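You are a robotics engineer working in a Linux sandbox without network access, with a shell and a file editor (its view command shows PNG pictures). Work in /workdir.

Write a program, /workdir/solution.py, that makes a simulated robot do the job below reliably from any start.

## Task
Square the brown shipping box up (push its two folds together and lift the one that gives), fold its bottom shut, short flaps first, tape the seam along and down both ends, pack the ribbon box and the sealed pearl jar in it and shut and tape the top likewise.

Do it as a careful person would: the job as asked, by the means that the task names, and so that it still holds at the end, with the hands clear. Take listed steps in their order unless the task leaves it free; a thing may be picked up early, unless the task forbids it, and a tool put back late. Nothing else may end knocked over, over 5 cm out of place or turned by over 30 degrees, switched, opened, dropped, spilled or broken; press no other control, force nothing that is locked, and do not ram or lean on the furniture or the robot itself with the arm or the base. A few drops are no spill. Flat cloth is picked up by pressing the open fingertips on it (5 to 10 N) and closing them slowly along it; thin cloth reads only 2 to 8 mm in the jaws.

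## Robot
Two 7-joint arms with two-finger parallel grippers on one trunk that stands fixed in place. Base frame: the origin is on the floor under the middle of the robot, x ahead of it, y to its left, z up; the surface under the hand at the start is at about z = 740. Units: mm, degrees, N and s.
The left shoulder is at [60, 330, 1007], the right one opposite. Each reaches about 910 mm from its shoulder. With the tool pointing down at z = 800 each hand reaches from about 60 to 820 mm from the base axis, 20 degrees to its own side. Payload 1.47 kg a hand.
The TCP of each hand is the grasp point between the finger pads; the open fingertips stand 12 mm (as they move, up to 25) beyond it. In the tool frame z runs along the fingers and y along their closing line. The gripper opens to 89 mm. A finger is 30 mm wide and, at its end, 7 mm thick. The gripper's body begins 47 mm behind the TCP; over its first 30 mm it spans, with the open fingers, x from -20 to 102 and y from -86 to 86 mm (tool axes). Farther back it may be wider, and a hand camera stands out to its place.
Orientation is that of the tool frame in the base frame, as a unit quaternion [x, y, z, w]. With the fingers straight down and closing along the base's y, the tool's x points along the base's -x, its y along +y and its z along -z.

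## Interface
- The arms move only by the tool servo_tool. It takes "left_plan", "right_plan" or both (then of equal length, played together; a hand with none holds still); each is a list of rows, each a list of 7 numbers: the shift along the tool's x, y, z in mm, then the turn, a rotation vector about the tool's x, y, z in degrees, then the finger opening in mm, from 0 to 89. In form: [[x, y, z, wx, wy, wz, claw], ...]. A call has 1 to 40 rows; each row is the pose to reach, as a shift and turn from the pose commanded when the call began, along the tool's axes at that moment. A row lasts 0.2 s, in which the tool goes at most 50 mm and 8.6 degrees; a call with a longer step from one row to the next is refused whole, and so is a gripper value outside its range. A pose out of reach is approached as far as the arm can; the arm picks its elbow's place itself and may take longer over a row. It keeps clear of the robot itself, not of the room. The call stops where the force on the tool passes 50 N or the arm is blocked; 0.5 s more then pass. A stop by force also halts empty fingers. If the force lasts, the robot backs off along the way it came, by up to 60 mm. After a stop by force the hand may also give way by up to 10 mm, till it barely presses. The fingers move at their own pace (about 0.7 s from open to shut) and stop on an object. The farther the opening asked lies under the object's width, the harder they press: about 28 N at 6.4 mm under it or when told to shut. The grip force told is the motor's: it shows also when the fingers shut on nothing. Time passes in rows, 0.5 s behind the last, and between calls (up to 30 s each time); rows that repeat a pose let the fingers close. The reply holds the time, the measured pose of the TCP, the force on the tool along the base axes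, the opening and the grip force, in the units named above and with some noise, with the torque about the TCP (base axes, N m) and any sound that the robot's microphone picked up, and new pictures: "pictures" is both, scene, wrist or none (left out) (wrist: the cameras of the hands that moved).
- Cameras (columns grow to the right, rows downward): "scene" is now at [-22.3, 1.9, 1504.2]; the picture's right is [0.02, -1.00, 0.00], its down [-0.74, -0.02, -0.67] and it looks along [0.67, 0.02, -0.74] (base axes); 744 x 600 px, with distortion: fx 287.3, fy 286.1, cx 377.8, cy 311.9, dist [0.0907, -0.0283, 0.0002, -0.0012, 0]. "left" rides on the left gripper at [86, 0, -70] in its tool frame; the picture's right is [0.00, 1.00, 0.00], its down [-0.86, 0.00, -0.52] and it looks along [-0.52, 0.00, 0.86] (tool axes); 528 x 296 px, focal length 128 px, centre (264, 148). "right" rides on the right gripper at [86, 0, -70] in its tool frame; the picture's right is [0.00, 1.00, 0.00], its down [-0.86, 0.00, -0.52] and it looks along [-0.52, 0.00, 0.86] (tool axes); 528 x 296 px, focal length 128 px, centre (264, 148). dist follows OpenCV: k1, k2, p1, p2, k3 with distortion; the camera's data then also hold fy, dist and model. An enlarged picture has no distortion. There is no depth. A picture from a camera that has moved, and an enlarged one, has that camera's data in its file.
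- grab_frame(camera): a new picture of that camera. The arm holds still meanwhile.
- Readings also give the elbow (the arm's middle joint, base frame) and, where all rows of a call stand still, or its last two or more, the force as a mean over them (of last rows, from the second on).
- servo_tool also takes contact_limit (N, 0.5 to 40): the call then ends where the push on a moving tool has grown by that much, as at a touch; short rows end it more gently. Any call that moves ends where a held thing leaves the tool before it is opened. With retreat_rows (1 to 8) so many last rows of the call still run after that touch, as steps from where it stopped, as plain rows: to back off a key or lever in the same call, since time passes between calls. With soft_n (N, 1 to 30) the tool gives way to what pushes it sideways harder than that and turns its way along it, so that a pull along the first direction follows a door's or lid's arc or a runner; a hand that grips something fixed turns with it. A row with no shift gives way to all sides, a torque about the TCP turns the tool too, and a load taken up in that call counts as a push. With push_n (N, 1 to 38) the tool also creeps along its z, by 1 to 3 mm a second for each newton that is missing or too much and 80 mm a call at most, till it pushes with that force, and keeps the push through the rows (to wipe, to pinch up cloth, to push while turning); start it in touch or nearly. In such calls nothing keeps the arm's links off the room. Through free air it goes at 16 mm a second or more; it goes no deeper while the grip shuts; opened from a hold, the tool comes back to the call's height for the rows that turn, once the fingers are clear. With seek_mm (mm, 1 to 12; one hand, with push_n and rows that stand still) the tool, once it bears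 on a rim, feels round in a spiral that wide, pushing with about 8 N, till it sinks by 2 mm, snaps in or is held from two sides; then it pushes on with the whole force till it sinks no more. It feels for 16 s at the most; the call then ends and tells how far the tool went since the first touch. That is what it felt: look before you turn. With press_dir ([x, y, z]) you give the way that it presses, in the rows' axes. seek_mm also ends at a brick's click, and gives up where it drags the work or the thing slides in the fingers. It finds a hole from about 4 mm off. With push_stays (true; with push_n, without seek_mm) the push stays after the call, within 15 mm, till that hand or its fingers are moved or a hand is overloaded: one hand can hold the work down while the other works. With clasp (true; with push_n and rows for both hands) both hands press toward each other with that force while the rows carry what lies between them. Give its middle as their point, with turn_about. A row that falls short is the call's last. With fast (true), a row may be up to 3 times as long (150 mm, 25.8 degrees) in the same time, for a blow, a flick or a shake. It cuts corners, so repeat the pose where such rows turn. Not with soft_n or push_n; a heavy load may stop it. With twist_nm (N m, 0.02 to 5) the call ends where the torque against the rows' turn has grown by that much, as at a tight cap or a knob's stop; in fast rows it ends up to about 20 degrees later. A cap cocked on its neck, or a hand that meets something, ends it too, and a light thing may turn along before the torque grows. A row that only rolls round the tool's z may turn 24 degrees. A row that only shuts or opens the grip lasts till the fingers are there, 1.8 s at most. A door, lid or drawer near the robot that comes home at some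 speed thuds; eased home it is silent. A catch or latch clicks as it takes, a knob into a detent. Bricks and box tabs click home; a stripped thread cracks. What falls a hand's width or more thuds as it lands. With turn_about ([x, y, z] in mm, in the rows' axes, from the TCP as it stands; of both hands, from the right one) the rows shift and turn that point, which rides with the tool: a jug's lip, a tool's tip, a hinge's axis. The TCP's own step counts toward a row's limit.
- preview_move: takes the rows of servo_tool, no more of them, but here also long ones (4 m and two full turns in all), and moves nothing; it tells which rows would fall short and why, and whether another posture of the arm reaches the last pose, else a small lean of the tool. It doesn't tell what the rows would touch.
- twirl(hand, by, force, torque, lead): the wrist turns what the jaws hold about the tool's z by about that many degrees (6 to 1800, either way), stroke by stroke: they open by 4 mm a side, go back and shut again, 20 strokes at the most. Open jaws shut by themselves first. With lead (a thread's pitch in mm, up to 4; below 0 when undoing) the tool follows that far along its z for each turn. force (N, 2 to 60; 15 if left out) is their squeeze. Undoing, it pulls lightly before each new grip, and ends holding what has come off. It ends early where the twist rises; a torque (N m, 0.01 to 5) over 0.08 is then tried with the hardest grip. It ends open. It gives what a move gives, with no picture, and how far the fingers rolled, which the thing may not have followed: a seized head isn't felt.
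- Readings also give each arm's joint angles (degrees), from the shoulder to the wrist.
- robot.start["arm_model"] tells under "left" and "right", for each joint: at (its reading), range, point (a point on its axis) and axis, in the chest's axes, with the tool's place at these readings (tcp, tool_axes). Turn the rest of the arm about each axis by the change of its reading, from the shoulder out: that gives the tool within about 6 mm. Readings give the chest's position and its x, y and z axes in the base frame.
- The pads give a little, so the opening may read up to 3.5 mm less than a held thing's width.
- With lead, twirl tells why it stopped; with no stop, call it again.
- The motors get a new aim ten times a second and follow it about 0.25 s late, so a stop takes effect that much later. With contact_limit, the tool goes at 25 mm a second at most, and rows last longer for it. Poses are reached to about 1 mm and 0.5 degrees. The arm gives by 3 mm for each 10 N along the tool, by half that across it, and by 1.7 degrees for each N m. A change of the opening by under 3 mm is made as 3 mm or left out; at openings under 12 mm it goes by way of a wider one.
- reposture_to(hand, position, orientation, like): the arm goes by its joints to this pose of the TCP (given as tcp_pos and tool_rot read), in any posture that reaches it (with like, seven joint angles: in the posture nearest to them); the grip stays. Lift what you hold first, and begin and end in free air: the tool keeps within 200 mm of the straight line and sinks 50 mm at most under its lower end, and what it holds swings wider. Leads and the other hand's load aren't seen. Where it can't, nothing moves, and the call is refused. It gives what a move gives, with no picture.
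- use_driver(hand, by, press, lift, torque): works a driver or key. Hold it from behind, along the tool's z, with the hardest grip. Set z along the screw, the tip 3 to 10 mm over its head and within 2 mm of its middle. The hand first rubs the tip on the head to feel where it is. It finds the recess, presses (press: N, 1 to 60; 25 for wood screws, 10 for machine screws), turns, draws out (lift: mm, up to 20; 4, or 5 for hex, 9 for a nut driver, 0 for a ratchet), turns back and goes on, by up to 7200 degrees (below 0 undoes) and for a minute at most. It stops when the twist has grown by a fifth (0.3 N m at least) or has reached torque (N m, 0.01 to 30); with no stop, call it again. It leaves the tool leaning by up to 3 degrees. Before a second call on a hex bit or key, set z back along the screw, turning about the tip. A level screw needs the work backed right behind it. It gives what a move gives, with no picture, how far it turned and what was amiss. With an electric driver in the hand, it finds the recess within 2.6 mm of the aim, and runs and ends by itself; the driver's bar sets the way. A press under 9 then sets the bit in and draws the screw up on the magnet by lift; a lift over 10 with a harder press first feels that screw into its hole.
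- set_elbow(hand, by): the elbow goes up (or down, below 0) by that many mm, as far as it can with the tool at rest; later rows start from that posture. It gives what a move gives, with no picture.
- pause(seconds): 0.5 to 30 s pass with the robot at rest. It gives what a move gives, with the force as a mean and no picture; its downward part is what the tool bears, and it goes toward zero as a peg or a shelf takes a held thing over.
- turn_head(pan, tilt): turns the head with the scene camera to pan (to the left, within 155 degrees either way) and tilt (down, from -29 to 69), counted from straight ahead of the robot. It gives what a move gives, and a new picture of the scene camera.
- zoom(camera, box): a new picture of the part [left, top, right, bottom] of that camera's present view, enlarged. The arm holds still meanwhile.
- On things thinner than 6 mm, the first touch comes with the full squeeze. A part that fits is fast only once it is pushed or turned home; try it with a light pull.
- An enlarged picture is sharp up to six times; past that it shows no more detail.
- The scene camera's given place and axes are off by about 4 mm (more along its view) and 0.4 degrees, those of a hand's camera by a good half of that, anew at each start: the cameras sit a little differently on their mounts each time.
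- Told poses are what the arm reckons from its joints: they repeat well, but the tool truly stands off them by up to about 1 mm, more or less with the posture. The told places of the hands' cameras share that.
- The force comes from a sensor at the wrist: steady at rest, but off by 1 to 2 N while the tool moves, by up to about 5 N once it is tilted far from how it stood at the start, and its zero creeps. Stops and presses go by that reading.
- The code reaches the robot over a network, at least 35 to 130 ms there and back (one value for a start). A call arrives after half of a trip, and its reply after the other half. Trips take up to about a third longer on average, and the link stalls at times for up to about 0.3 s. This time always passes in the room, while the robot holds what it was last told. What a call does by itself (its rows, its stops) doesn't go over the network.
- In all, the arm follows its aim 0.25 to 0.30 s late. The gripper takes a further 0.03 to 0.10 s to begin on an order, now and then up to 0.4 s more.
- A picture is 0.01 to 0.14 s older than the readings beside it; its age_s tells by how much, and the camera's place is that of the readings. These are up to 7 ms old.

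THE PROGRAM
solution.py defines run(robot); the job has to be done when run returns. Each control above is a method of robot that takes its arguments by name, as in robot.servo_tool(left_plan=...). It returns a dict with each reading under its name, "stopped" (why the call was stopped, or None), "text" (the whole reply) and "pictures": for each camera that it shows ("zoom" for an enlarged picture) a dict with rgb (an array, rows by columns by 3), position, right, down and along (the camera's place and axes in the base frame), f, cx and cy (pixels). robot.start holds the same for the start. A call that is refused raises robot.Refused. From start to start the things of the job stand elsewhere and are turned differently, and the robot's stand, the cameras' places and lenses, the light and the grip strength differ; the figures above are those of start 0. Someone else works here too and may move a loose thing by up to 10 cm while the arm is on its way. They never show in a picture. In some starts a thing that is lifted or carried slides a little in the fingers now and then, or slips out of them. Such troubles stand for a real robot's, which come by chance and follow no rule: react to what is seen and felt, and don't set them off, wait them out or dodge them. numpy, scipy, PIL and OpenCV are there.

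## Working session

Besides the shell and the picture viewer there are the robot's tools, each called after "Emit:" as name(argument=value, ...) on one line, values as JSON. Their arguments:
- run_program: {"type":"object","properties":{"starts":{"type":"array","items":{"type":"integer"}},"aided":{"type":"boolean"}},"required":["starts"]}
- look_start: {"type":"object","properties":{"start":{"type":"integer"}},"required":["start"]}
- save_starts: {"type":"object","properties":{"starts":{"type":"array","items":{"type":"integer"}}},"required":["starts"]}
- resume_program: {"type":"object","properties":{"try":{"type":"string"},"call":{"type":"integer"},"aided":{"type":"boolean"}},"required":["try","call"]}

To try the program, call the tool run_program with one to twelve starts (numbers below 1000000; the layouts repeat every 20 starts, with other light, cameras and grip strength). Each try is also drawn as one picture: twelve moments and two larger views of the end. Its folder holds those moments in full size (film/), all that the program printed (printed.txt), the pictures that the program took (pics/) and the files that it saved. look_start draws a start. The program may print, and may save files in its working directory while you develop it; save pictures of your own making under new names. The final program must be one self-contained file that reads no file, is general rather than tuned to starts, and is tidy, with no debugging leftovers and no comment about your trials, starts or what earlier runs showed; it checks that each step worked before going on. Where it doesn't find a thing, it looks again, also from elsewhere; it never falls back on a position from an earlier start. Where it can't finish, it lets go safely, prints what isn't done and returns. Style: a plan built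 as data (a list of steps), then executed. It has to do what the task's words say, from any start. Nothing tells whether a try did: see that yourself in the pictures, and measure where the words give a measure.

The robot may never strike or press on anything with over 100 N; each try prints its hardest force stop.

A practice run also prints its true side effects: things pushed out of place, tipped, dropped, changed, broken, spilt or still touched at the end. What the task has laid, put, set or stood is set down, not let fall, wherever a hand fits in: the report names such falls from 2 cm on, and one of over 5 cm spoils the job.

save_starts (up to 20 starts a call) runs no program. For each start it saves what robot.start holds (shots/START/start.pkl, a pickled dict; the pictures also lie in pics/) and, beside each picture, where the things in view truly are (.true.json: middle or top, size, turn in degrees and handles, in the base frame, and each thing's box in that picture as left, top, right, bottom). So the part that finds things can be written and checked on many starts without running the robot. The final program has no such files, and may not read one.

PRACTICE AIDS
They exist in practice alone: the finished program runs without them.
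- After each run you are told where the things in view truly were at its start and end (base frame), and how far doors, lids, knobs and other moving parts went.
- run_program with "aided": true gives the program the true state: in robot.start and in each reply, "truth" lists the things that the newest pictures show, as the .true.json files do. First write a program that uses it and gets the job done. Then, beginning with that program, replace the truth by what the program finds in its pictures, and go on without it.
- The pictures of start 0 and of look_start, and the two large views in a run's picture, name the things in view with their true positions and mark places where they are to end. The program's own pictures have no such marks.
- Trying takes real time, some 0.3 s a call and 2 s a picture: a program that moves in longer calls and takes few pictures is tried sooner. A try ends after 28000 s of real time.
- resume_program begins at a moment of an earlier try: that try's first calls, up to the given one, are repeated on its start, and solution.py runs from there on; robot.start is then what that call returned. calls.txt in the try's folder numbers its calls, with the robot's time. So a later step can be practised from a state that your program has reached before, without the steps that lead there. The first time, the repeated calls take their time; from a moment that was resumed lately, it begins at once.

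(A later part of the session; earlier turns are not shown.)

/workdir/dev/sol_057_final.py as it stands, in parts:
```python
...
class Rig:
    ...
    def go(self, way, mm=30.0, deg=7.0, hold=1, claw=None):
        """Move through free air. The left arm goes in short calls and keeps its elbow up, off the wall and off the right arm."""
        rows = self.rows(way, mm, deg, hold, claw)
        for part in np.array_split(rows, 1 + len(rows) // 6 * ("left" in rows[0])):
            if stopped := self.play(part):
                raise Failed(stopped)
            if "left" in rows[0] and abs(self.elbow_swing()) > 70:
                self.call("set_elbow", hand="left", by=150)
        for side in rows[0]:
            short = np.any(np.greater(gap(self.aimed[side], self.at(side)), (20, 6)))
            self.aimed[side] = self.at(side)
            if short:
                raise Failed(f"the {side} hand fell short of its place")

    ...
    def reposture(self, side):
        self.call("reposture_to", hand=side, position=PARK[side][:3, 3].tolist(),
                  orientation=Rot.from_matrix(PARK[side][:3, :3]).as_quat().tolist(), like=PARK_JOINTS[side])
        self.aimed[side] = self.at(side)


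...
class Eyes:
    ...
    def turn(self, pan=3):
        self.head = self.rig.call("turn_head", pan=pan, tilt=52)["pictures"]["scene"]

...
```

```bash
cd /workdir
for s in 114 115 118 127; do echo $s; awk '{print $1,$2,$4}' runs/057_start$s/calls.txt | grep -v servo_tool | tr '\n' ';' | sed 's/grab_frame/g/g; s/zoom/z/g; s/reposture_to/R/g; s/set_elbow/E/g; s/turn_head/H/g; s/\.[0-9]//g' | awk -F';' '{for(i=1;i<=NF;i++){split($i,a," "); printf "%s%s ",a[3],a[1]}; print ""}' | cut -c1-900; done; ls runs/057_start114/pics | grep png | tail -50 | tr '\n' ' '; echo; ls runs/057_start115/pics | grep png | tail -24 | tr '\n' ' '
```

```text
114
R2 R3 H4 z5 z9 z12 z15 z16 z20 z33 z34 E36 z38 z52 E54 E56 E58 z59 R72 R73 z74 z75 z81 z92 z95 z103 z104 g107 g109 g112 g114 E120 g127 z128 g131 g161 g193 g200 R209 z210 z211 z212 z216 R231 z232 z233 z237 R251 R252 z253 z254 z257 z271 z275 z283 z284 z285 g287 g289 z293 g300 z303 z304 g306 g308 z312 g319 z322 z328 z339 z342 z349 z352 R360 z361 z362 g365 g367 g370 g372 E378 g385 z386 g389 g423 g456 z464 z465 z466 g467 g468 H469 z470 H471 H472 z473 H474 z475 g476 g477 H478 z479 H480 H481 z482 H483 z484 g485 g486 H487 z488 H489 H490 z491 H492 z493 g494 g495 H496 z497 H498 H499 z500 H501 z502 g503 g504 H505 z506 H507 H508 z509 H510 z511 g512 g513 H514 z515 H516 H517 z518 H519  
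115
R2 R3 H4 z5 z9 z12 z15 z19 z27 z31 z39 z40 z44 z57 z58 E60 z63 R76 z77 E79 E81 E83 z84 R97 z98 z99 z105 z116 z119 z127 z128 g131 g133 g136 g138 E148 g150 z151 E154 g155 E157 g189 g223 z231 z232 z233 z240 z247 z254 z261 z268  
118
E2 R3 R4 H5 z6 z10 z13 z16 z20 z28 z32 z40 z41 z45 R58 z59 z60 E62 E64 E66 z67 R81 z82 z83 z89 R100 z101 z105 z113 z114 g117 g119 g122 g124 z130 z143 z155 z156 z157 g160 g162 g165 g167 g177 z178 g181 g213 g250 g256 R265 z266 z267 z268 z272 R286 z287 z288 z292 R306 R307 z308 z309 z313 z328 z332 z340 z341 z342 g344 g346 z350 g357 R360 z361 z362 g363 g364 H365 z366 H367 H368 z369 H370 z371 z372 g373 g374 H375 z376 H377 H378 z379 H380 z381 z382 g383 g384 H385 z386 H387 H388 z389 H390 z391 z392 g393 g394 H395 z396 H397 g399 g401 z405 g412 z415 z421 z432 z436 z443 z447 z455 z456 g459 g461 g464 g466 g477 z478 g481 g514 g552 g557 z564 z565 z566 z578  
127
R2 R3 H4 z5 z9 z12 z15 z19 R27 z28 z32 R40 z41 z45 z53 z54 z58 z71 z72 z75 R88 z89 E92 z94 R107 R108 z109 z110 z116 z127 z131 z139 z140 g143 g145 g148 g150 E155 g162 z163 g166 g199 g236 g242 R251 z252 z253 z254 z258 R272 z273 z274 z278 R292 R293 z294 z295 z299 z307 z308 z309 g311 g313 z317 g324 z327 z328 g330 g332 z336 g343 z346 z352 z363 z367 z374 z378 z386 z387 g390 g392 g395 g397 R402 z403 z416 z417 z418 g421 g423 g426 g428 g438 z439 g442 g476 g511 g517 R526 z527 z528  
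523_zoom.png 524_scene.png 525_scene.png 526_zoom.png 527_scene.png 528_zoom.png 529_left.png 530_right.png 531_scene.png 532_zoom.png 533_scene.png 534_scene.png 535_zoom.png 536_scene.png 537_zoom.png 538_left.png 539_right.png 540_scene.png 541_zoom.png 542_scene.png 543_scene.png 544_zoom.png 545_scene.png 546_zoom.png 547_left.png 548_right.png 549_scene.png 550_zoom.png 551_scene.png 552_scene.png 553_zoom.png 554_scene.png 555_zoom.png 556_left.png 557_right.png 558_scene.png 559_zoom.png 560_scene.png 561_scene.png 562_zoom.png 563_scene.png 564_zoom.png 565_left.png 566_right.png 567_scene.png 568_zoom.png 569_scene.png 570_scene.png 571_zoom.png 572_scene.png 
123_zoom.png 124_zoom.png 131_zoom.png 144_zoom.png 147_zoom.png 156_zoom.png 157_zoom.png 161_left.png 163_left.png 166_left.png 168_left.png 182_left.png 183_zoom.png 187_left.png 225_left.png 262_left.png 270_zoom.png 271_zoom.png 272_zoom.png 280_zoom.png 287_zoom.png 295_zoom.png 302_zoom.png 310_zoom.png 
```

```bash
cd /workdir && wc -l src/*.py && cat src/geo.py src/rig.py
```

```text
  401 src/acts.py
  136 src/bench.py
   99 src/devx.py
  285 src/eyes.py
   96 src/geo.py
  137 src/hooks.py
  321 src/job.py
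  123 src/rig.py
    8 src/tail.py
   18 src/x1.py
   23 src/x2.py
   25 src/x3.py
 1672 total
"""Square a flat shipping box up, shut and tape its bottom, pack two wares in it, and shut and tape its top.

PLAN, at the end, lists the steps. Each step looks before it acts and checks its outcome; one that fails is begun again.
Units are mm, degrees and N; poses are 4 x 4 matrices in the base frame.
"""
from contextlib import suppress

import cv2
import numpy as np
from scipy.optimize import minimize
from scipy.spatial.transform import Rotation as Rot

X, Y, UP = np.eye(3)
SIDES = {"left": 1, "right": -1}


class Failed(Exception):
    """A step did not work."""


# ---------------------------------------------------------------- geometry

def vec(*values):
    return np.array(values, float)


def unit(v):
    return v / np.linalg.norm(v)


def cs(deg):
    return np.cos(np.radians(deg)), np.sin(np.radians(deg))


def turn(axis, deg):
    return Rot.from_rotvec(axis * np.radians(deg)).as_matrix()


def pose(p=(0, 0, 0), R=np.eye(3)):
    T = np.eye(4)
    T[:3, :3], T[:3, 3] = R, p
    return T


def spot(x, y, z, yaw):
    return pose((x, y, z), turn(UP, yaw))


def yaw_of(T):
    return np.degrees(np.arctan2(T[1, 0], T[0, 0]))


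def carry(T, points):
    return np.asarray(points, float) @ T[:3, :3].T + T[:3, 3]


def shifted(T, d):
    return pose(T[:3, 3] + d, T[:3, :3])


def blend(A, B, k):
    w = Rot.from_matrix(A[:3, :3].T @ B[:3, :3]).as_rotvec()
    return pose(A[:3, 3] + k * (B[:3, 3] - A[:3, 3]), A[:3, :3] @ Rot.from_rotvec(k * w).as_matrix())


def gap(A, B):
    """Distance and angle between two poses."""
    return np.linalg.norm(A[:3, 3] - B[:3, 3]), np.degrees(Rot.from_matrix(A[:3, :3].T @ B[:3, :3]).magnitude())


def aim(z, camera):
    """Tool axes with the fingers along z and the camera's side toward `camera`."""
    z = unit(z)
    y = unit(np.cross(z, camera))
    return np.column_stack([np.cross(y, z), y, z])


def leaning(toward, deg, camera):
    """Tool axes with the fingers pointing down and `deg` toward a level direction."""
    c, s = cs(deg)
    return aim(toward * s - UP * c, camera)


def unwound(A, B):
    """The way between two poses of a hand that points down, on which its camera never faces the robot."""
    return [A, pose((A[:3, 3] + B[:3, 3]) / 2, aim(-UP, vec(*cs((yaw_of(A) + yaw_of(B)) / 2), 0))), B]


def placed(R, local, point):
    """The pose with axes R whose own point `local` lies at `point`."""
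    return pose(point - R @ local, R)


def within(T, poses):
    """Both hands' poses, given in the frame T, in the base frame."""
    return {side: T @ P for side, P in poses.items()}


# ---------------------------------------------------------------- the arms

TIP = vec(15, 6, 24.4)          # corner of the shut fingers, in the tool frame
PARK = {"left": pose((380, 400, 1130), aim(-UP, X)), "right": pose((380, -330, 1130), aim(-UP, X))}
PARK_JOINTS = {"left": [-3, -27, -7, 117, -4, 90, -9], "right": [0, -28, 0, 118, 0, 90, 0]}
SHOULDER, WRIST = vec(60, 330, 1007), vec(0, 0, -220)      # the left shoulder; the wrist in the tool frame


class Rig:
    """Moves the two hands through poses given in the base frame."""

    def __init__(self, robot):
        self.robot = robot
        self.reply = robot.start
        self.aimed = {side: self.at(side) for side in SIDES}
        self.claw = {side: 89.0 for side in SIDES}
        self.heard = ""
        self.confirm = lambda: None

    def at(self, side):
        return pose(self.reply[side + "_tcp_pos"], Rot.from_quat(self.reply[side + "_tool_rot"]).as_matrix())

    def force(self, side):
        return vec(*self.reply[side + "_ft_force"])

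    def width(self, side):
        return self.reply[side + "_gripper_width"]

    def holds(self, side, width):
        return abs(self.width(side) - width) < 7 and self.reply[side + "_grasp_force"] > 4

    def elbow_swing(self):
        """How far the left elbow stands beside the upright plane through its shoulder and wrist."""
        return (self.reply["left_elbow"] - SHOULDER) @ unit(np.cross(UP, carry(self.at("left"), WRIST) - SHOULDER))

    def call(self, name, **arguments):
        try:
            reply = getattr(self.robot, name)(**arguments)
        except self.robot.Refused as refusal:
            raise Failed(f"{name} was refused: {refusal}") from refusal
        if "left_tcp_pos" in reply:
            self.reply = reply
        self.heard += "".join(line for line in reply["text"].splitlines() if line.startswith("heard"))
        return reply

    def rows(self, way, mm, deg, hold, claw=None):
        """Cut a way, which is one {side: pose} or a list of them, into even steps."""
        way = [way] if isinstance(way, dict) else way
        self.claw.update(claw or {})
        last = {side: self.aimed[side] for side in SIDES if side in (claw or {}) or any(side in w for w in way)}
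        rows = []
        for poses in way:
            ahead = {**last, **poses}
            count = max(1, *(int(np.ceil(max(np.divide(gap(last[s], ahead[s]), (mm, deg))))) for s in last))
            rows += [{s: blend(last[s], ahead[s], (k + 1) / count) for s in last} for k in range(count)]
            last = ahead
        return rows + [last] * hold

    def play(self, rows, **options):
        """Gives why the rows were stopped, or None."""
        for first in range(0, len(rows), 40):
            part, plans = rows[first:first + 40], {}
            for side in rows[0]:
                steps = [np.linalg.inv(self.aimed[side]) @ row[side] for row in part]
                plans[side + "_plan"] = [[*S[:3, 3].tolist(), *Rot.from_matrix(S[:3, :3]).as_rotvec(degrees=True).tolist(),
                                          float(self.claw[side])] for S in steps]
            stopped = self.call("servo_tool", **plans, **options)["stopped"]
            self.aimed.update({side: self.at(side) for side in SIDES} if stopped else part[-1])
            if stopped:
                return stopped
        return None

    def work(self, way, mm=8.0, deg=5.0, hold=2, claw=None):
        """Move in touch with something: the arms' give stays in the aim."""
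        if stopped := self.play(self.rows(way, mm, deg, hold, claw)):
            raise Failed(stopped)

    def go(self, way, mm=30.0, deg=7.0, hold=1, claw=None):
        """Move through free air. The left arm goes in short calls and keeps its elbow up, off the wall and off the right arm."""
        rows = self.rows(way, mm, deg, hold, claw)
        for part in np.array_split(rows, 1 + len(rows) // 6 * ("left" in rows[0])):
            if stopped := self.play(part):
                raise Failed(stopped)
            if "left" in rows[0] and abs(self.elbow_swing()) > 70:
                self.call("set_elbow", hand="left", by=150)
        for side in rows[0]:
            short = np.any(np.greater(gap(self.aimed[side], self.at(side)), (20, 6)))
            self.aimed[side] = self.at(side)
            if short:
                raise Failed(f"the {side} hand fell short of its place")

    def approach(self, way):
        """Bring shut fingers near the box, and make sure that it is still where it was seen."""
        self.go(way, claw=dict.fromkeys(SIDES, 0))
        self.confirm()

    def feel(self, way, force=2.0, mm=2.0):
        """Move slowly until something is touched; tells whether it was."""
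        return bool(self.play(self.rows(way, mm, 2.0, 0), contact_limit=force))

    def grip(self, side, opening):
        self.work({}, hold=3, claw={side: opening})

    def offset(self, **shifts):
        return {side: shifted(self.aimed[side], d) for side, d in shifts.items()}

    def park(self):
        """Raise the hands, take them out of the camera's view and give the arms their usual posture."""
        if max(gap(self.at(side), PARK[side])[0] for side in SIDES) > 20:
            self.work({side: shifted(T, UP * max(0, 1050 - T[2, 3])) for side, T in self.aimed.items()}, 30, 7, 0)
            self.aimed = {side: self.at(side) for side in SIDES}
            self.work(PARK, 30, 7, 1)
        for side in SIDES:
            if np.abs(vec(*self.reply[side + "_joint angles"]) - PARK_JOINTS[side]).max() > 20:
                self.reposture(side)
            self.aimed[side] = self.at(side)

    def reposture(self, side):
        self.call("reposture_to", hand=side, position=PARK[side][:3, 3].tolist(),
                  orientation=Rot.from_matrix(PARK[side][:3, :3]).as_quat().tolist(), like=PARK_JOINTS[side])
        self.aimed[side] = self.at(side)
```

```bash
cd /workdir && cat src/eyes.py
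```

```text
# ---------------------------------------------------------------- pictures

TABLE = 740.0


def block(x, y, z):
    return np.array([(i, j, k) for i in x for j in y for k in z], float)


def drum(x, y, radius, heights):
    return np.array([(x + radius * cs(a)[0], y + radius * cs(a)[1], z) for a in range(0, 360, 12) for z in heights])


def ramp(values, middle, width):
    return np.clip((values - middle) / width + 0.5, 0, 1)


class View:
    """A picture with its camera. For each colour it tells what speaks for it (1) and against it (-1) at each pixel."""

    def __init__(self, picture, mount=np.eye(4), table=None):
        self.camera = pose(picture["position"], np.column_stack([picture[axis] for axis in ("right", "down", "along")])) @ mount
        self.f, self.centre = picture["f"], vec(picture["cx"], picture["cy"])
        rgb = cv2.GaussianBlur(picture["rgb"].astype(np.float32), (0, 0), 0.8)
        logs, burnt = np.log(rgb + 4), (rgb[..., :2].max(2) > 248) & (rgb[..., 1] > 228)
        tint = np.dstack([logs[..., 0] - logs[..., 1], logs[..., 2] - logs[..., 1], logs.mean(2)])
        self.shape = tint.shape[:2]
        self.table = self.table_tint(tint, burnt) if table is None else table
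        cool = rgb[..., 2] > rgb[..., 0] + 3        # what is overexposed is mint if it is cool, else the table
        tint[burnt & cool, 0] -= 0.07
        tint[burnt & ~cool, :2] = self.table[:2]
        red, blue, light = (tint - self.table).transpose(2, 0, 1)
        self.light, self.red, warm = light, red, red - blue
        brown, crimson, black = ramp(warm, 0.18, 0.12), ramp(red + np.minimum(blue, 0), 0.36, 0.16), ramp(-light, 0.75, 0.3)
        black = cv2.morphologyEx((black * (1 - brown)).astype(np.float32), cv2.MORPH_OPEN, cv2.getStructuringElement(cv2.MORPH_ELLIPSE, (13, 13)))
        orange = ramp(warm, 0.62, 0.15) * (1 - crimson)
        mint, navy = ramp(-red, 0.09, 0.05) * (blue < 0.25), ramp(blue, 0.26, 0.1) * (red < -0.04)
        bare = (1 - brown) * ramp(warm, -0.09, 0.03) * (red > -0.08) * (light > -1.1)
        self.colours = {"table": bare, "pale": ramp(-warm, 0.04, 0.02), "card": brown * (1 - orange) * (1 - crimson) - bare, "brown": 2 * brown - 1,
                        "roll": orange + crimson - bare, "red": 2 * crimson - 1, "black": 2 * black - 1,
                        "mint": np.maximum(mint, navy) - bare, "navy": 2 * navy - 1, "green": mint}

    def table_tint(self, tint, burnt):
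        points = block(np.arange(300, 580, 10), np.arange(-400, 520, 10), [TABLE])[None]
        patch = self.level(tint, points)[self.level(~burnt, points) > 0.99]
        return np.median(patch[patch[:, 2] >= np.median(patch[:, 2])], axis=0)

    def pixels(self, points):
        local = (points - self.camera[:3, 3]) @ self.camera[:3, :3]
        return self.centre + self.f * local[..., :2] / np.maximum(local[..., 2:], 5)

    def rays(self):
        """A far point on the line of sight of each pixel."""
        grid = np.dstack(np.indices(self.shape)[::-1])
        return carry(self.camera, 1000 * np.dstack([(grid - self.centre) / self.f, np.ones(self.shape)]))

    def level(self, image, points):
        """The image's values at a grid of points."""
        return cv2.remap(image.astype(np.float32), self.pixels(points).astype(np.float32), None, cv2.INTER_LINEAR)

    def outline(self, solids):
        mask = np.zeros(self.shape, np.uint8)
        for solid in solids:
            corners = np.round(16 * np.clip(self.pixels(solid), -4000, 4000)).astype(np.int32)
            cv2.fillConvexPoly(mask, cv2.convexHull(corners), 1, shift=4)
        return mask

    def match(self, parts):
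        """How far the picture bears out parts, given as {colour: convex solids}: pixels for less those against, and all."""
        total = np.zeros(2)
        for colour, solids in parts.items():
            mask = self.outline(solids)
            total += vec(cv2.mean(self.colours[colour], mask)[0], 1) * cv2.countNonZero(mask)
        return total

    def fit(self, model, start, steps):
        """The model's values that match best near `start`, and the share of its outline that agrees."""
        best = climb(lambda values: self.match(model(values))[0], start, steps)
        agreeing, area = self.match(model(best))
        return best, agreeing / max(area, 1)


def climb(score, start, steps):
    best = vec(*start)
    for size in (1, 0.3):
        simplex = np.vstack([best, best + size * np.diag(steps)])
        best = minimize(lambda values: -score(values), best, method="Nelder-Mead",
                        options=dict(initial_simplex=simplex, xatol=0.15, fatol=np.inf, maxfev=70 * len(best))).x
    return best


FINGERS = [block((-15, 15), (-6.5, 6.5), (-8, 23)), block((-9, 9), (-13, 13), (-8, 16))]
AROUND_FINGERS = [block((-21, 21), (-16, 16), (8, 33))]


def finger_offset(view, hand):
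    """How far from their expected place the shut fingers show, across the line of sight (mm)."""
    def score(values):
        T = shifted(hand, view.camera[:3, :2] @ values)
        fingers = [carry(T, solid) for solid in FINGERS]
        return 2 * view.match({"black": fingers})[0] - view.match({"black": fingers + [carry(T, AROUND_FINGERS[0])]})[0]

    grid = block(range(-30, 31, 5), range(-30, 31, 5), [0])[:, :2]
    return climb(score, max(grid, key=score), (3, 3))


def mount_error(sightings):
    """The camera's true pose in its told frame, from (point, offset at which it shows), both in that frame."""
    spread = vec(4, 4, 6, *np.radians([0.4] * 3))
    rows, offsets = [], []
    for point, offset in sightings:
        across = np.column_stack([np.eye(2), -point[:2] / point[2]])
        rows.append(across @ np.hstack([-np.eye(3), np.cross(np.eye(3), point)]) * spread)
        offsets.append(offset)
    A, b = np.vstack(rows), np.concatenate(offsets)
    error = np.linalg.solve(A.T @ A + 0.5 * np.eye(6), A.T @ b)
    return pose(error[:3] * spread[:3], Rot.from_rotvec(error[3:] * spread[3:]).as_matrix()), np.abs(A @ error - b).max()


# ---------------------------------------------------------------- finding things
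# Each is first spotted by a patch of colour (`mark` in its frame, `size` wide), then its outline is fitted.

HUB = drum(-104, 60, 35.5, [25])
THINGS = {
    "flat box": dict(colour="card", mark=(0, 0, 5), size=220, rest=0, turns=range(-90, 90, 10), least=0.75,
                     parts={"card": [block((-131, 131), (-171, 171), (2, 7))]}),
    "tape gun": dict(colour="red", mark=(-104, 60, 25), size=60, rest=29, turns=range(-180, 180, 6), least=0.6,
                     parts={"red": [HUB, block((-294, -166), (21, 41), (-14, 14))], "roll": [drum(-104, 60, 53, (-24, 24))]}),
    "ribbon box": dict(colour="green", mark=(0, 0, 48), size=50, rest=0, turns=range(-90, 90, 10), least=0.6,
                       parts={"mint": [block((-50, 50), (-24, 24), (0, 48))]}),
    "pearl jar": dict(colour="navy", mark=(0, 0, 62), size=40, rest=0, turns=[0], least=0.4,
                      parts={"navy": [drum(0, 0, 25, (56, 62))]}),
}
CELL = 5
AREA = block(range(100, 900, CELL), range(-600, 700, CELL), [TABLE]).reshape(800 // CELL, -1, 3)


def parts_at(parts, T):
    return {colour: [carry(T, solid) for solid in solids] for colour, solids in parts.items()}


def find(view, name, where):
    """The thing's frame if it shows in the part `where` of AREA, else None."""
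    thing = THINGS[name]
    mark, cells = vec(*thing["mark"]), thing["size"] // CELL | 1
    patch = cv2.blur(view.level(view.colours[thing["colour"]], AREA + (thing["rest"] + mark[2]) * UP), (cells, cells))
    x, y, _ = AREA[np.unravel_index(np.argmax(np.where(where, patch, -2)), patch.shape)]

    def frame(values):
        return spot(*values[:2], TABLE + thing["rest"], values[2]) @ pose((-mark[0], -mark[1], 0))

    def model(values):
        return parts_at(thing["parts"], frame(values))

    starts = sorted(block(x + vec(-20, 0, 20), y + vec(-20, 0, 20), thing["turns"]), key=lambda values: -view.match(model(values))[0])
    values, share = max((view.fit(model, start, (8, 8, 5)) for start in starts[:2]), key=lambda fit: fit[1])
    if share < thing["least"]:
        return None
    return short_panel_left(view, frame(values)) if name == "flat box" else frame(values)


def short_panel_left(view, F):
    """The flat box's frame, turned so that the slits between its upper flaps lie left of the middle."""
    def slit(y):
        strips = carry(F, block([*range(-120, -70, 4), *range(74, 124, 4)], np.arange(y - 9, y + 10), [8])).reshape(-1, 19, 3)
        return np.ptp(view.level(view.light, strips), axis=1).mean()

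    return F if slit(30) > slit(-30) else F @ spot(0, 0, 0, 180)


# ---------------------------------------------------------------- the standing box

LONG, SHORT, FLAP, CARD = 204.0, 144.0, 70.0, 3.5
LYING, INVERTED, UPRIGHT = 104.0, 131.0, 64.0       # height of the walls' middle in each stance
RIM = 64.0                                          # from the walls' middle to the shut flaps' face


def box_solids(stance, sealed, skew, flaps):
    """The box in its frame; flaps are the near, far, left and right upper ones' angles."""
    half, slant = vec(LONG + 1, SHORT + 1) / 2, np.tan(np.radians(skew))
    if stance == LYING:
        tube = block((-RIM if sealed else -INVERTED, INVERTED), (-half[1], half[1]), (0, LONG + CARD))
        return [tube + np.outer(tube[:, 2] - LYING, slant * Y)]
    top = stance + RIM
    rim = block((-1, 1), (-1, 1), [0])[[0, 1, 3, 2]] * vec(*half, 0)
    solids = [np.vstack([rim[[k - 1, k]] + z * UP for z in (3 * sealed, top - 7)]) for k in range(4)] + [rim + 3 * UP] * sealed
    for outward, angle in zip((-X, X, Y, -Y), flaps):
        hinge, width, drop = (LONG / 2, SHORT - 11, 6) if outward[0] else (SHORT / 2, LONG - 10, 2)
        axes = np.column_stack([outward, np.cross(UP, outward), UP]) @ turn(Y, -angle)
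        solids.append(carry(pose(hinge * outward + (top - drop) * UP, axes),
                            block((-CARD / 2, CARD / 2), (-width / 2, width / 2), (0, FLAP - 1))))
    return [solid + np.outer(solid[:, 1], slant * X) for solid in solids]


def find_box(view, guess, stance, sealed, flaps):
    """The box's frame and flap angles, with how well they match; or None."""
    def model(values):
        return parts_at({"card": box_solids(stance, sealed, values[3], values[4:])}, spot(*values[:2], TABLE, values[2]))

    def rough(values):
        return model([*values, 0, *flaps])

    def score(values):
        return view.match(model(values))[0] - np.abs(values[3:] - usual) @ vec(5, 3, 3, 3, 3)

    starts = [(*(guess[:2, 3] + shift[:2]), yaw_of(guess)) for shift in block(*[range(-120, 121, 30)] * 2, [0])]
    values, _ = view.fit(rough, max(starts, key=lambda values: view.match(rough(values))[0]), (15, 15, 8))
    usual = vec(0, *flaps)
    values = vec(*values, *usual)
    for _ in range(2):
        values = climb(score, values, (5, 5, 3, 4, 15, 15, 15, 15))
    outline = view.outline(model(values)["card"])
    rim = cv2.dilate(outline, np.ones((15, 15), np.uint8)) - outline
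    inside, outside = view.colours["card"][outline > 0], view.colours["card"][rim > 0]
    if (inside > 0.5).mean() < 0.3 or (inside < -0.5).mean() > 0.06 or (outside > 0.5).mean() > 0.25:
        return None
    return score(values) - 15 * np.linalg.norm(values[:2] - guess[:2, 3]), spot(*values[:2], TABLE, values[2]), values[3], values[4:]


def tape_contrast(view, B, top):
    """How much redder or glossier than the card beside it the seam shows, at its palest place from the near wall to the far end."""
    path = np.vstack([block([-LONG / 2 - 2], [0], top - np.arange(16, 41, 6)), block(range(-90, 91, 10), [0], [top])])

    def across(ys):
        return view.level(view.red + 0.25 * view.light, carry(B, path[:, None] + np.outer(ys, Y))).mean(1)

    return (np.minimum(across((-12, -9, -6)), across((6, 9, 12))) - across((-44, -40, -36, 36, 40, 44))).min()


def chart(view):
    """The x of the table's near edge, the cells of AREA that look like the bare table, and those that are paler."""
    light = view.level(view.light, AREA)
    profile = np.median(light[:, np.abs(AREA[0, :, 1] - 50) < 350], axis=1)
    edge = AREA[np.argmax((profile[4:] - profile[:-4])[:50]) + 3, 0, 0]
    lines = cv2.morphologyEx(view.light.astype(np.float32), cv2.MORPH_BLACKHAT, np.ones((7, 7), np.uint8))
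    return edge, view.level(view.colours["table"] * (lines < 0.08), AREA) > 0.6, view.level(view.colours["pale"], AREA) > 0.4


class Eyes:
    """Takes the pictures."""

    def __init__(self, rig):
        self.rig, self.mount, self.tables, self.head = rig, np.eye(4), {}, None

    def view(self, camera, picture, mount):
        view = View(picture, mount, self.tables.get(camera))
        self.tables.setdefault(camera, view.table)
        return view

    def turn(self, pan=3):
        self.head = self.rig.call("turn_head", pan=pan, tilt=52)["pictures"]["scene"]

    def zoom(self, points):
        """The head camera's view, enlarged round these points."""
        head, size = self.head, vec(*self.head["rgb"].shape[1::-1])
        local = (points - head["position"]) @ np.column_stack([head[axis] for axis in ("right", "down", "along")])
        slopes = local[:, :2] / local[:, 2:]
        pixels = vec(head["cx"], head["cy"]) + head["f"] * slopes * (1 + head["dist"][0] * (slopes ** 2).sum(1, keepdims=True))
        half = size * min(0.5, (np.ptp(pixels, axis=0) / size).max() / 2)
        middle = np.clip((pixels.min(0) + pixels.max(0)) / 2, half, size - half)
        reply = self.rig.call("zoom", camera="scene", box=[int(edge) for edge in (*(middle - half), *(middle + half))])
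        return self.view("scene", reply["pictures"]["zoom"], self.mount)

    def wide(self):
        return self.zoom(np.vstack([block((190,), (-420, 500), [TABLE]), block((820,), (-520, 620), [TABLE])]))

    def wrist(self, side):
        return self.view(side, self.rig.call("grab_frame", camera=side)["pictures"][side], np.eye(4))

    def calibrate(self):
        """Find how the head camera truly sits, from where it sees the fingertips."""
        self.mount, sightings = np.eye(4), []
        for x, y, z in ((430, 120, 850), (310, 75, 1000)):
            self.rig.go({side: placed(leaning(-sign * Y, 35, X), (0, 0, TIP[2]), vec(x, 50 + sign * y, z)) for side, sign in SIDES.items()},
                        hold=3, claw=dict.fromkeys(SIDES, 0))
            view = self.zoom(block((x - 60, x + 60), (-20 - y, 120 + y), [z]))
            for side in SIDES:
                hand = self.rig.at(side)
                sightings.append((carry(np.linalg.inv(view.camera) @ hand, (0, 0, 15)), finger_offset(view, hand)))
        self.rig.park()
        self.mount, misfit = mount_error(sightings)
        if misfit > 2:
            raise Failed("the fingertips were not seen clearly")
```

```bash
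cd /workdir && cat src/acts.py
```

```text
# ---------------------------------------------------------------- handling the box
# A box frame lies on the table under the box's middle, x ahead and y to the left. Standing, x runs along the seam.

def drag(rig, way):
    """Press the flat box with both hands and slide it along its way."""
    bias = spot(0, 0, 0, -yaw_of(blend(way[0], way[-1], 0.5)))

    def hands(F, heights):
        return {side: F @ bias @ placed(leaning(-sign * Y, 10, X), (0, 0, TIP[2]), vec(0, sign * 90, heights[side])) for side, sign in SIDES.items()}

    rig.approach(hands(way[0], dict.fromkeys(SIDES, 130)))
    rig.go(hands(way[0], dict.fromkeys(SIDES, 25)))
    heights = {}
    for side in SIDES:
        if not rig.feel({side: hands(way[0], {"left": -3, "right": -3})[side]}, 3.0):
            raise Failed("the flat box was not felt")
        heights[side] = carry(rig.at(side), (0, 0, TIP[2]))[2] - TABLE - 1.0
    rig.work([hands(F, heights) for F in way], 8, 3)
    rig.go(hands(way[-1], dict.fromkeys(SIDES, 120)))


def square(rig, F, line):
    """Push the flat box's folds together, lift the right one, bend the tube past square and lay it on a short wall."""
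    def finger(side, tilt, y, z):
        sign = SIDES[side]
        return F @ placed(leaning(-sign * Y, tilt, X), (0, sign * TIP[1], TIP[2]), vec(line, y, z))

    def folds(left, right, low, lift):
        return {"left": finger("left", 15, 170 - left, low["left"]), "right": finger("right", 30, right - 170, low["right"] + lift)}

    def corners(angle, rise, tilts):
        (c, s), (c2, s2) = cs(rise), cs(angle - rise)
        return {"left": finger("left", tilts[0], 200 * c - 30, 200 * s + 3.5),
                "right": finger("right", tilts[1], -140 * c2 - 30, 140 * s2 + 4)}

    def level(angle):
        c, s = cs(angle)
        return np.degrees(np.arctan2(140 * s, 200 + 140 * c))

    def pinched(angle):
        return corners(angle, level(angle) * min(1, (angle - 30) / 40), vec(15, 30) + vec(40, 25) * np.clip((angle - 40) / 60, 0, 1))

    rig.approach(folds(-12, -12, dict.fromkeys(SIDES, 130), 0))
    rig.go(folds(-12, -12, dict.fromkeys(SIDES, 15), 0))
    low = {}
    for side in SIDES:
        if not rig.feel({side: folds(-12, -12, dict.fromkeys(SIDES, -8), 0)[side]}, 2.5, 1.0):
            raise Failed("the table was not felt beside the fold")
        low[side] = carry(rig.at(side), (0, SIDES[side] * TIP[1], TIP[2]))[2] - TABLE + {"left": 0.3, "right": 3.0}[side]
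    rig.work([folds(-12, -12, low, 0), folds(3, 3, low, 1)], 2)
    rig.work([folds(4, 7, low, 20), folds(10, 19, low, 28)], 2)
    rig.work([corners(35, 2, (15, 30))] + [pinched(angle) for angle in range(40, 139, 7)], 10, 7)
    rig.work([pinched(angle) for angle in (128, 120, 112)]
             + [corners(112 - 12 * k, level(112) + (92 - level(112)) * k, (55 - 10 * k, 55 - 8 * k)) for k in np.linspace(0, 1, 8)], 10, 7)
    across = F[:3, 1]
    rig.work(rig.offset(left=45 * across + 10 * UP, right=-25 * across + 12 * UP), 5)
    rig.go(rig.offset(left=40 * UP, right=-20 * across + 130 * UP))


def cramped(B):
    """Whether an arm would have to fold too far to clasp the box with its wrist toward the robot."""
    return carry(B, block([-107], (-320, 320), [0]))[:, 0].min() < 265


def roll(rig, start, height, goal, new_height, way, hold_at):
    """Clasp the long walls and take the box to the goal, close over the table, turning it a quarter ahead (way = 1), back (-1) or not (0)."""
    wrists = unit(UP - way * X)

    def clasp(half):
        axes = {side: aim(-sign * Y * cs(30)[0] - wrists * cs(30)[1], X + way * UP) for side, sign in SIDES.items()}
        return {side: placed(R, (0, np.sign(R[:, 1] @ wrists) * TIP[1], TIP[2]), hold_at + SIDES[side] * half * Y) for side, R in axes.items()}

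    def body(k, clear):
        c, s = cs(90 * abs(way) * k)
        return blend(start, goal, k) @ pose((0, 0, height * c + new_height * s + clear), turn(Y, 90 * way * k))

    rig.approach(within(body(0, 140), clasp(135)))
    rig.go(within(body(0, 0), clasp(115)))
    free = rig.force("left") - rig.force("right")
    rig.work(within(body(0, 0), clasp(80)), 6)
    for half in range(74, 59, -2):
        rig.work(within(body(0, 0), clasp(half)), 2)
        if (rig.force("left") - rig.force("right") - free) @ start[:3, 1] > 13:
            break
    else:
        raise Failed("the box was not felt between the hands")
    rig.work([within(body(k, 14), clasp(half)) for k in np.linspace(0, 1, 13)] + [within(body(1, 9), clasp(half))], 14, 5)
    rig.feel(within(body(1, -12), clasp(half)), 2.5, 1.5)
    across = goal[:3, 1]
    rig.work(rig.offset(left=30 * across, right=-30 * across), 5)
    rig.go([rig.offset(left=50 * across + 70 * UP, right=-50 * across + 70 * UP), PARK])


def on_flap(R, hinge, inward, angle, radius, face):
    """Shut fingers with axes R against a flap's outer (face = 1) or inner (-1) face; at 90 degrees the flap is shut."""
    c, s = cs(angle)
    along, normal = inward * s + UP * c, face * (UP * s - inward * c)
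    corners = np.array([TIP * (i, j, 1) for i in (-1, 1) for j in (-1, 1)]) @ R.T
    leading = corners[np.argsort(-face * corners @ inward)[:2]].mean(0)
    return pose(hinge + radius * along + normal * (CARD / 2 + leading @ normal - (corners @ normal).min()) - leading, R)


def crease(rig, hands, first, bend, last):
    """Bend two flaps with a hand each, from the angle `first` to `bend`, and let them spring back."""
    rig.go(hands(first), 15)
    free = {side: rig.force(side) for side in SIDES}
    rig.work([hands(angle) for angle in np.linspace(first, bend, int(abs(bend - first) / 10) + 2)], hold=4)
    felt = min(np.linalg.norm(rig.force(side) - free[side]) for side in SIDES)
    rig.work([hands(angle) for angle in np.linspace(bend, last, 9)], 9)
    rig.go(rig.offset(left=90 * UP, right=90 * UP))
    if felt < 1.5:
        raise Failed("a flap was not felt")


def fold_short(rig, B, top):
    """Fold both short flaps far in, so that they spring back to about level. The wrists lean apart, each to its own side."""
    def hands(angle):
        tilt, radius = np.interp(angle, (100, 160), (16, 3)), np.interp(angle, (0, 75, 165), (48, 38, 44))
        return {side: B @ on_flap(turn(X, -7 * sign) @ leaning(-sign * X, tilt, sign * X), vec(sign * LONG / 2, 0, top - 6), -sign * X, angle, radius, 1)
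                for side, sign in SIDES.items()}

    between = {"right": pose((400, B[1, 3] - 220, 1110), aim(-UP, Y))}
    rig.approach([between, {side: shifted(T, 70 * UP) for side, T in hands(-20).items()}])
    try:
        crease(rig, hands, -20, 171, 55)
    finally:
        rig.go([rig.offset(left=20 * UP, right=20 * UP), between])


def fold_long(rig, B, top, first):
    """Crease both long flaps shut, taking them from `first` degrees; they spring half open again."""
    def hands(angle):
        return {side: B @ on_flap(leaning(-sign * Y, max(40, 5 - angle), X), vec(0, sign * SHORT / 2, top - 2), -sign * Y, angle, 50, 1)
                for side, sign in SIDES.items()}

    wide = {side: shifted(T, SIDES[side] * 30 * B[:3, 1]) for side, T in hands(first).items()}
    rig.approach({side: shifted(T, 90 * UP) for side, T in wide.items()})
    rig.go(wide)
    crease(rig, hands, first, 96, 25)


def flare_long(rig, B, top):
    """Bend both long flaps outward, so that a hand fits into the box."""
    def hands(angle):
        return {side: B @ on_flap(leaning(-sign * Y, 12, X), vec(0, sign * SHORT / 2, top - 2), -sign * Y, angle, 52, -1)
                for side, sign in SIDES.items()}

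    rig.approach({side: shifted(T, 80 * UP) for side, T in hands(14).items()})
    crease(rig, hands, 14, -118, -40)


def raise_long(rig, B, top, first):
    """Squeeze the flared long flaps upright by their edges; pushing under them would lift the box."""
    def hands(angle, wide=0, high=0):
        c, s = cs(angle)
        return {side: B @ placed(leaning(-sign * Y, 25, X), (0, sign * 12, 2), vec(0, sign * (SHORT / 2 - FLAP * s + wide), top - 2 + FLAP * c + high))
                for side, sign in SIDES.items()}

    rig.approach(hands(first, 25, 110))
    rig.go(hands(first, 25))
    rig.work([hands(angle) for angle in np.linspace(first, 35, 7)], 5)
    rig.work(hands(-30, 10, 15), 8)
    rig.go(rig.offset(left=60 * UP, right=60 * UP))


# ---------------------------------------------------------------- handling the wares
# A ware's frame lies on the table under its middle, x along its length; `place` is that frame in the box's.

WARES = {
    "ribbon box": dict(width=48, grip=pose((-13, 0, 54), leaning(X, 5, X)), place=pose((18, -5, 4), turn(UP, 90) @ turn(X, -15)) @ pose((0, -24, 0))),
    "pearl jar": dict(width=53, grip=pose((0, 0, 72), aim(-UP, X)), place=spot(-18, -6, 5, 52)),
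}


def set_down(rig, name, hand):
    """Lower the held ware until it stands, with the hand at about this pose, and let go."""
    rig.go({"right": shifted(hand, 60 * UP)}, 15)
    if not (rig.feel({"right": shifted(hand, 25 * UP)}, 4.0, 4.0) or rig.feel({"right": shifted(hand, -10 * UP)}, 2.0, 1.5)):
        raise Failed(f"the {name} was not felt to stand")
    if not rig.holds("right", WARES[name]["width"]):
        raise Failed(f"the {name} has slipped out")
    rig.grip("right", WARES[name]["width"] + 7)
    rig.go(rig.offset(right=200 * UP), 12)


# ---------------------------------------------------------------- handling the tape gun
# The gun's frame: on the roller's axis, x from the handle to the roller, z up as it lies. It tapes toward its -y.

GUN_AXIS, HANDLE, ROLLER = 29.0, 22.0, 12.0
GUN_GRIP = pose((-184, 30.5, 2), leaning(X, 9, X))
TAIL, START_LEAN, END_LEAN = 55.0, 3.0, 52.0


def gun_grip(slip):
    """The hand's pose in the frame of a gun that has slid along its x and z and turned between the fingers."""
    return pose(GUN_GRIP[:3, 3] - vec(slip[0], 0, slip[1]), turn(Y, -slip[2]) @ GUN_GRIP[:3, :3])


class Gun:
    """The tape gun in the left hand."""

    def __init__(self, rig, eyes):
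        self.rig, self.eyes, self.slip, self.weights = rig, eyes, np.zeros(4), {}
        rig.grip("left", 0)
        if not self.held():
            raise Failed("the gun's handle is not between the fingers")
        self.width = rig.width("left")
        self.seen, share = eyes.wrist("left").fit(lambda offset: self.hub(offset, GUN_GRIP), (0, 0, 0), (3, 3, 3))
        if share < 0.7 or np.abs(self.seen).max() > 12:
            raise Failed("the gun does not lie right in the hand")

    @property
    def grip(self):
        return gun_grip(self.slip)

    def held(self):
        return self.rig.holds("left", HANDLE)

    def pried(self):
        return self.rig.width("left") > self.width + 1.2

    def hub(self, offset, grip):
        return {"red": [carry(self.rig.at("left") @ pose(offset) @ np.linalg.inv(grip), HUB)]}

    def check_grip(self):
        """See from the hub of its roll how the gun has slid and turned between the fingers."""
        def model(slip):
            return self.hub(self.seen + slip[3] * Y, gun_grip(slip))

        view = self.eyes.wrist("left")
        found = climb(lambda slip: view.match(model(slip))[0] - 30 * slip[1] ** 2, self.slip, (3, 2, 3, 3))
        agreeing, area = view.match(model(found))
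        if not self.held() or agreeing < 0.6 * area:
            raise Failed("the gun has slipped")
        self.slip = found

    def on_nose(self, G, angle):
        """The hand's pose with the gun raised from its place G on its nose, which slides on the table."""
        c, s = cs(angle)
        hand = pose((0, 0, G[2, 3] + GUN_AXIS * (c - 1) + 14 * s), G[:3, :3] @ turn(Y, angle)) @ self.grip
        hand[:2, 3] = (G @ self.grip)[:2, 3] - G[:2, 0] * angle / 60 * np.clip(G[0, 3] - 600, 0, 100)
        return hand

    def taping(self, B, s, z, lean):
        """The hand's pose with the roller over the seam at s, at height z, and the handle leaning ahead."""
        return B @ pose((s, 0, z), turn(Y, lean) @ np.column_stack([-UP, -X, Y])) @ self.grip

    def push(self, B, lean):
        """The force with which the box pushes the roller, along the seam and up."""
        k = (lean - START_LEAN) / (END_LEAN - START_LEAN)
        return (self.rig.force("left") - (1 - k) * self.weights[START_LEAN] - k * self.weights[END_LEAN]) @ B[:3, [0, 2]]

    def bring(self, G, B, top):
        """Raise the gun on its nose, as it would turn in the fingers if lifted level, and take it to the box's near end."""
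        def ready(aside, lean=START_LEAN + 4):
            return shifted(self.taping(B, -LONG / 2 - 26, top - TAIL, lean), aside * (B[:3, 1] + 0.07 * UP))

        self.rig.work([{"left": self.on_nose(G, angle)} for angle in range(6, 61, 6)], 12)
        self.check_grip()
        self.rig.go([{"left": shifted(self.on_nose(G, 60), 30 * UP)}, {"left": ready(150)}], 20, 6)
        for lean in (END_LEAN, START_LEAN):
            self.rig.go({"left": ready(150, lean)}, 20, 6, 4)
            self.weights[lean] = self.rig.force("left")
        self.check_grip()
        if np.any(np.abs(self.slip[[0, 2]]) > (14, 14)):
            raise Failed("the gun has slid in the fingers")
        self.rig.confirm()
        self.rig.go({"left": ready(0)}, 20, 6)
        self.check_grip()
        self.rig.go({"left": ready(0)})

    def put_back(self, G, top):
        """Set the gun on its nose and lay it down at G. If it has sagged in the fingers, the table turns it back."""
        rig = self.rig
        self.check_grip()
        lift = max(0, TABLE + top + 40 - (rig.at("left") @ np.linalg.inv(self.grip))[2, 3])
        way = [shifted(rig.aimed["left"], lift * UP), shifted(rig.aimed["left"], lift * UP + Y * np.clip(210 - rig.aimed["left"][1, 3], 0, 150))]
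        rig.go([{"left": T} for T in (*way, shifted(self.on_nose(G, 60), 90 * UP))], 20, 6)
        self.check_grip()
        rig.go({"left": shifted(self.on_nose(G, 60), 14 * UP)}, 15)
        rig.feel({"left": shifted(self.on_nose(G, 60), -10 * UP)}, 1.5)
        down = []
        for angle in range(60, -1, -6):
            self.slip[2] = min(self.slip[2], angle)
            down.append({"left": self.on_nose(G, angle)})
        rig.work(down, 10)
        rig.grip("left", 54)
        rig.go(rig.offset(left=100 * UP))


def slide_gun(rig, way):
    """Press the left fingers on the gun's hub and slide that through these points."""
    def hand(point, height):
        return {"left": placed(leaning(-Y, 12, Y), (0, 0, 23), point + height * UP)}

    rig.go([{"left": pose(PARK["left"][:3, 3], aim(-UP, Y))}, hand(way[0], 190), hand(way[0], 50)], claw={"left": 50})
    if not rig.feel(hand(way[0], -10), 3.0):
        raise Failed("the gun was not felt under the fingers")
    height = (rig.at("left") - hand(way[0], 0)["left"])[2, 3]
    if height > 12:
        raise Failed("the fingers met something over the gun")
    rig.work([hand(point, height - 3) for point in way])
    rig.go(rig.offset(left=150 * UP))


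def press_seam(rig, B, top, s):
    """Hold both long flaps down with the right hand, a finger on either side of the seam."""
    def hand(height):
        return {"right": B @ pose((s, 0, top + 19 + height), aim(-UP, X))}

    rig.go([hand(100), hand(65)], claw={"right": 86})
    free = rig.force("right")[2]
    rig.work(hand(22), 5, hold=0)
    rig.work(hand(0), 4, claw={"right": 66})
    depth = 0
    while (push := rig.force("right")[2] - free) < 18:
        depth += np.clip((20 - push) / 3, 1, 4)
        if depth > 26:
            raise Failed("the flaps were not felt under the hand")
        rig.work(hand(-depth), 2)


def release_seam(rig, B):
    rig.work(rig.offset(right=50 * UP), 10, claw={"right": 80})
    rig.go(rig.offset(right=20 * UP - 170 * B[:3, 1]))


def tape_seam(rig, gun, B, top):
    """Roll tape up the near wall, along the seam and down the far wall, and cut it there."""
    end, shift = LONG / 2 + CARD / 2, vec(-18, 0)

    def hand(s, z, lean):
        return {"left": gun.taping(B, s + shift[0], top + z + shift[1], lean)}

    def settle(s, z, lean, normal, force):
        """Press the roller on the card with about that force, or with as much as the grip bears."""
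        for _ in range(14):
            push = gun.push(B, lean)
            excess = push @ normal - force
            if push[0] < -5 and normal[1]:
                raise Failed("the roller is caught")
            if abs(excess) < 0.15 * force or (-0.4 * force < excess < 0 and gun.pried()):
                return
            shift[:] += np.multiply(normal, np.clip(excess * (1.0 if normal[0] else 0.3), -3, 3))
            rig.work(hand(s, z, lean), 2)
        raise Failed("the roller does not bear on the box")

    def round_edge(s, z, lean, force):
        """Follow the far edge by feel, until the roller is on the wall under it. Gives how far it has sunk."""
        level, slope = rig.at("left")[2, 3], 0
        for _ in range(24):
            push = gun.push(B, lean)
            size = np.linalg.norm(push)
            slope = np.clip(np.degrees(np.arctan2(*push)) + 10 if size > 2.5 else slope + 20, 0, 100)
            along, down = cs(slope)
            shift[:] += 3 * vec(along, -down) + vec(2 * down, along) * np.clip(0.3 * (size - force), -1.5, 1.5)
            rig.work(hand(s, z, lean), 4)
            if (sunk := level - rig.at("left")[2, 3]) > ROLLER + 2:
                return sunk
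        raise Failed("the box's far edge was not felt")

    def follow_slip(s, z, lean):
        height = hand(s, z, lean)["left"][2, 3]
        gun.check_grip()
        shift[1] += height - hand(s, z, lean)["left"][2, 3]

    press_seam(rig, B, top, 25)
    rig.work(hand(-end, -TAIL, START_LEAN))
    settle(-end, -TAIL, START_LEAN, (-1, 0), 6)
    rig.work(hand(-end, ROLLER + 7, START_LEAN), 4)
    shift[:] = 0, 3
    for s in (-end + 7, -75, -55):
        rig.work(hand(s, ROLLER, 0), 5)
        settle(s, ROLLER, 0, (0, 1), 11.5)
    release_seam(rig, B)
    for s, lean, force in ((-10, 5, 11), (35, 15, 10), (70, 32, 8.5), (end - 9, END_LEAN, 7)):
        rig.work(hand(s, ROLLER, lean), 5, 3)
        settle(s, ROLLER, lean, (0, 1), force)
        if s == 35:
            follow_slip(s, ROLLER, lean)
    rig.go(rig.offset(right=-80 * B[:3, 0]))
    press_seam(rig, B, top, -55)
    low = round_edge(s, ROLLER, END_LEAN, 7) - TAIL - 2
    rig.heard = ""
    for z, lower in ((ROLLER, low / 2), (low / 2, low)):
        settle(s, z, END_LEAN, (1, 0), 6.3)
        rig.work(hand(s, lower, END_LEAN), 4)
    unrolled = "rip" in rig.heard
    for lean in (47, 43, 39):
        rig.work(hand(s + 2, low, lean), 3, 2)
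        if "snap" in rig.heard or gun.push(B, lean)[0] > 8 or gun.pried():
            break
    rig.work(hand(s + 28, low, 40), 4, 3)
    shift[1] = 0
    rig.go(hand(s + 28, 50, 25))
    release_seam(rig, B)
    rig.go(hand(40, 60, 5))
    if not unrolled:
        raise Failed("no tape was heard to unroll on the far wall")
```

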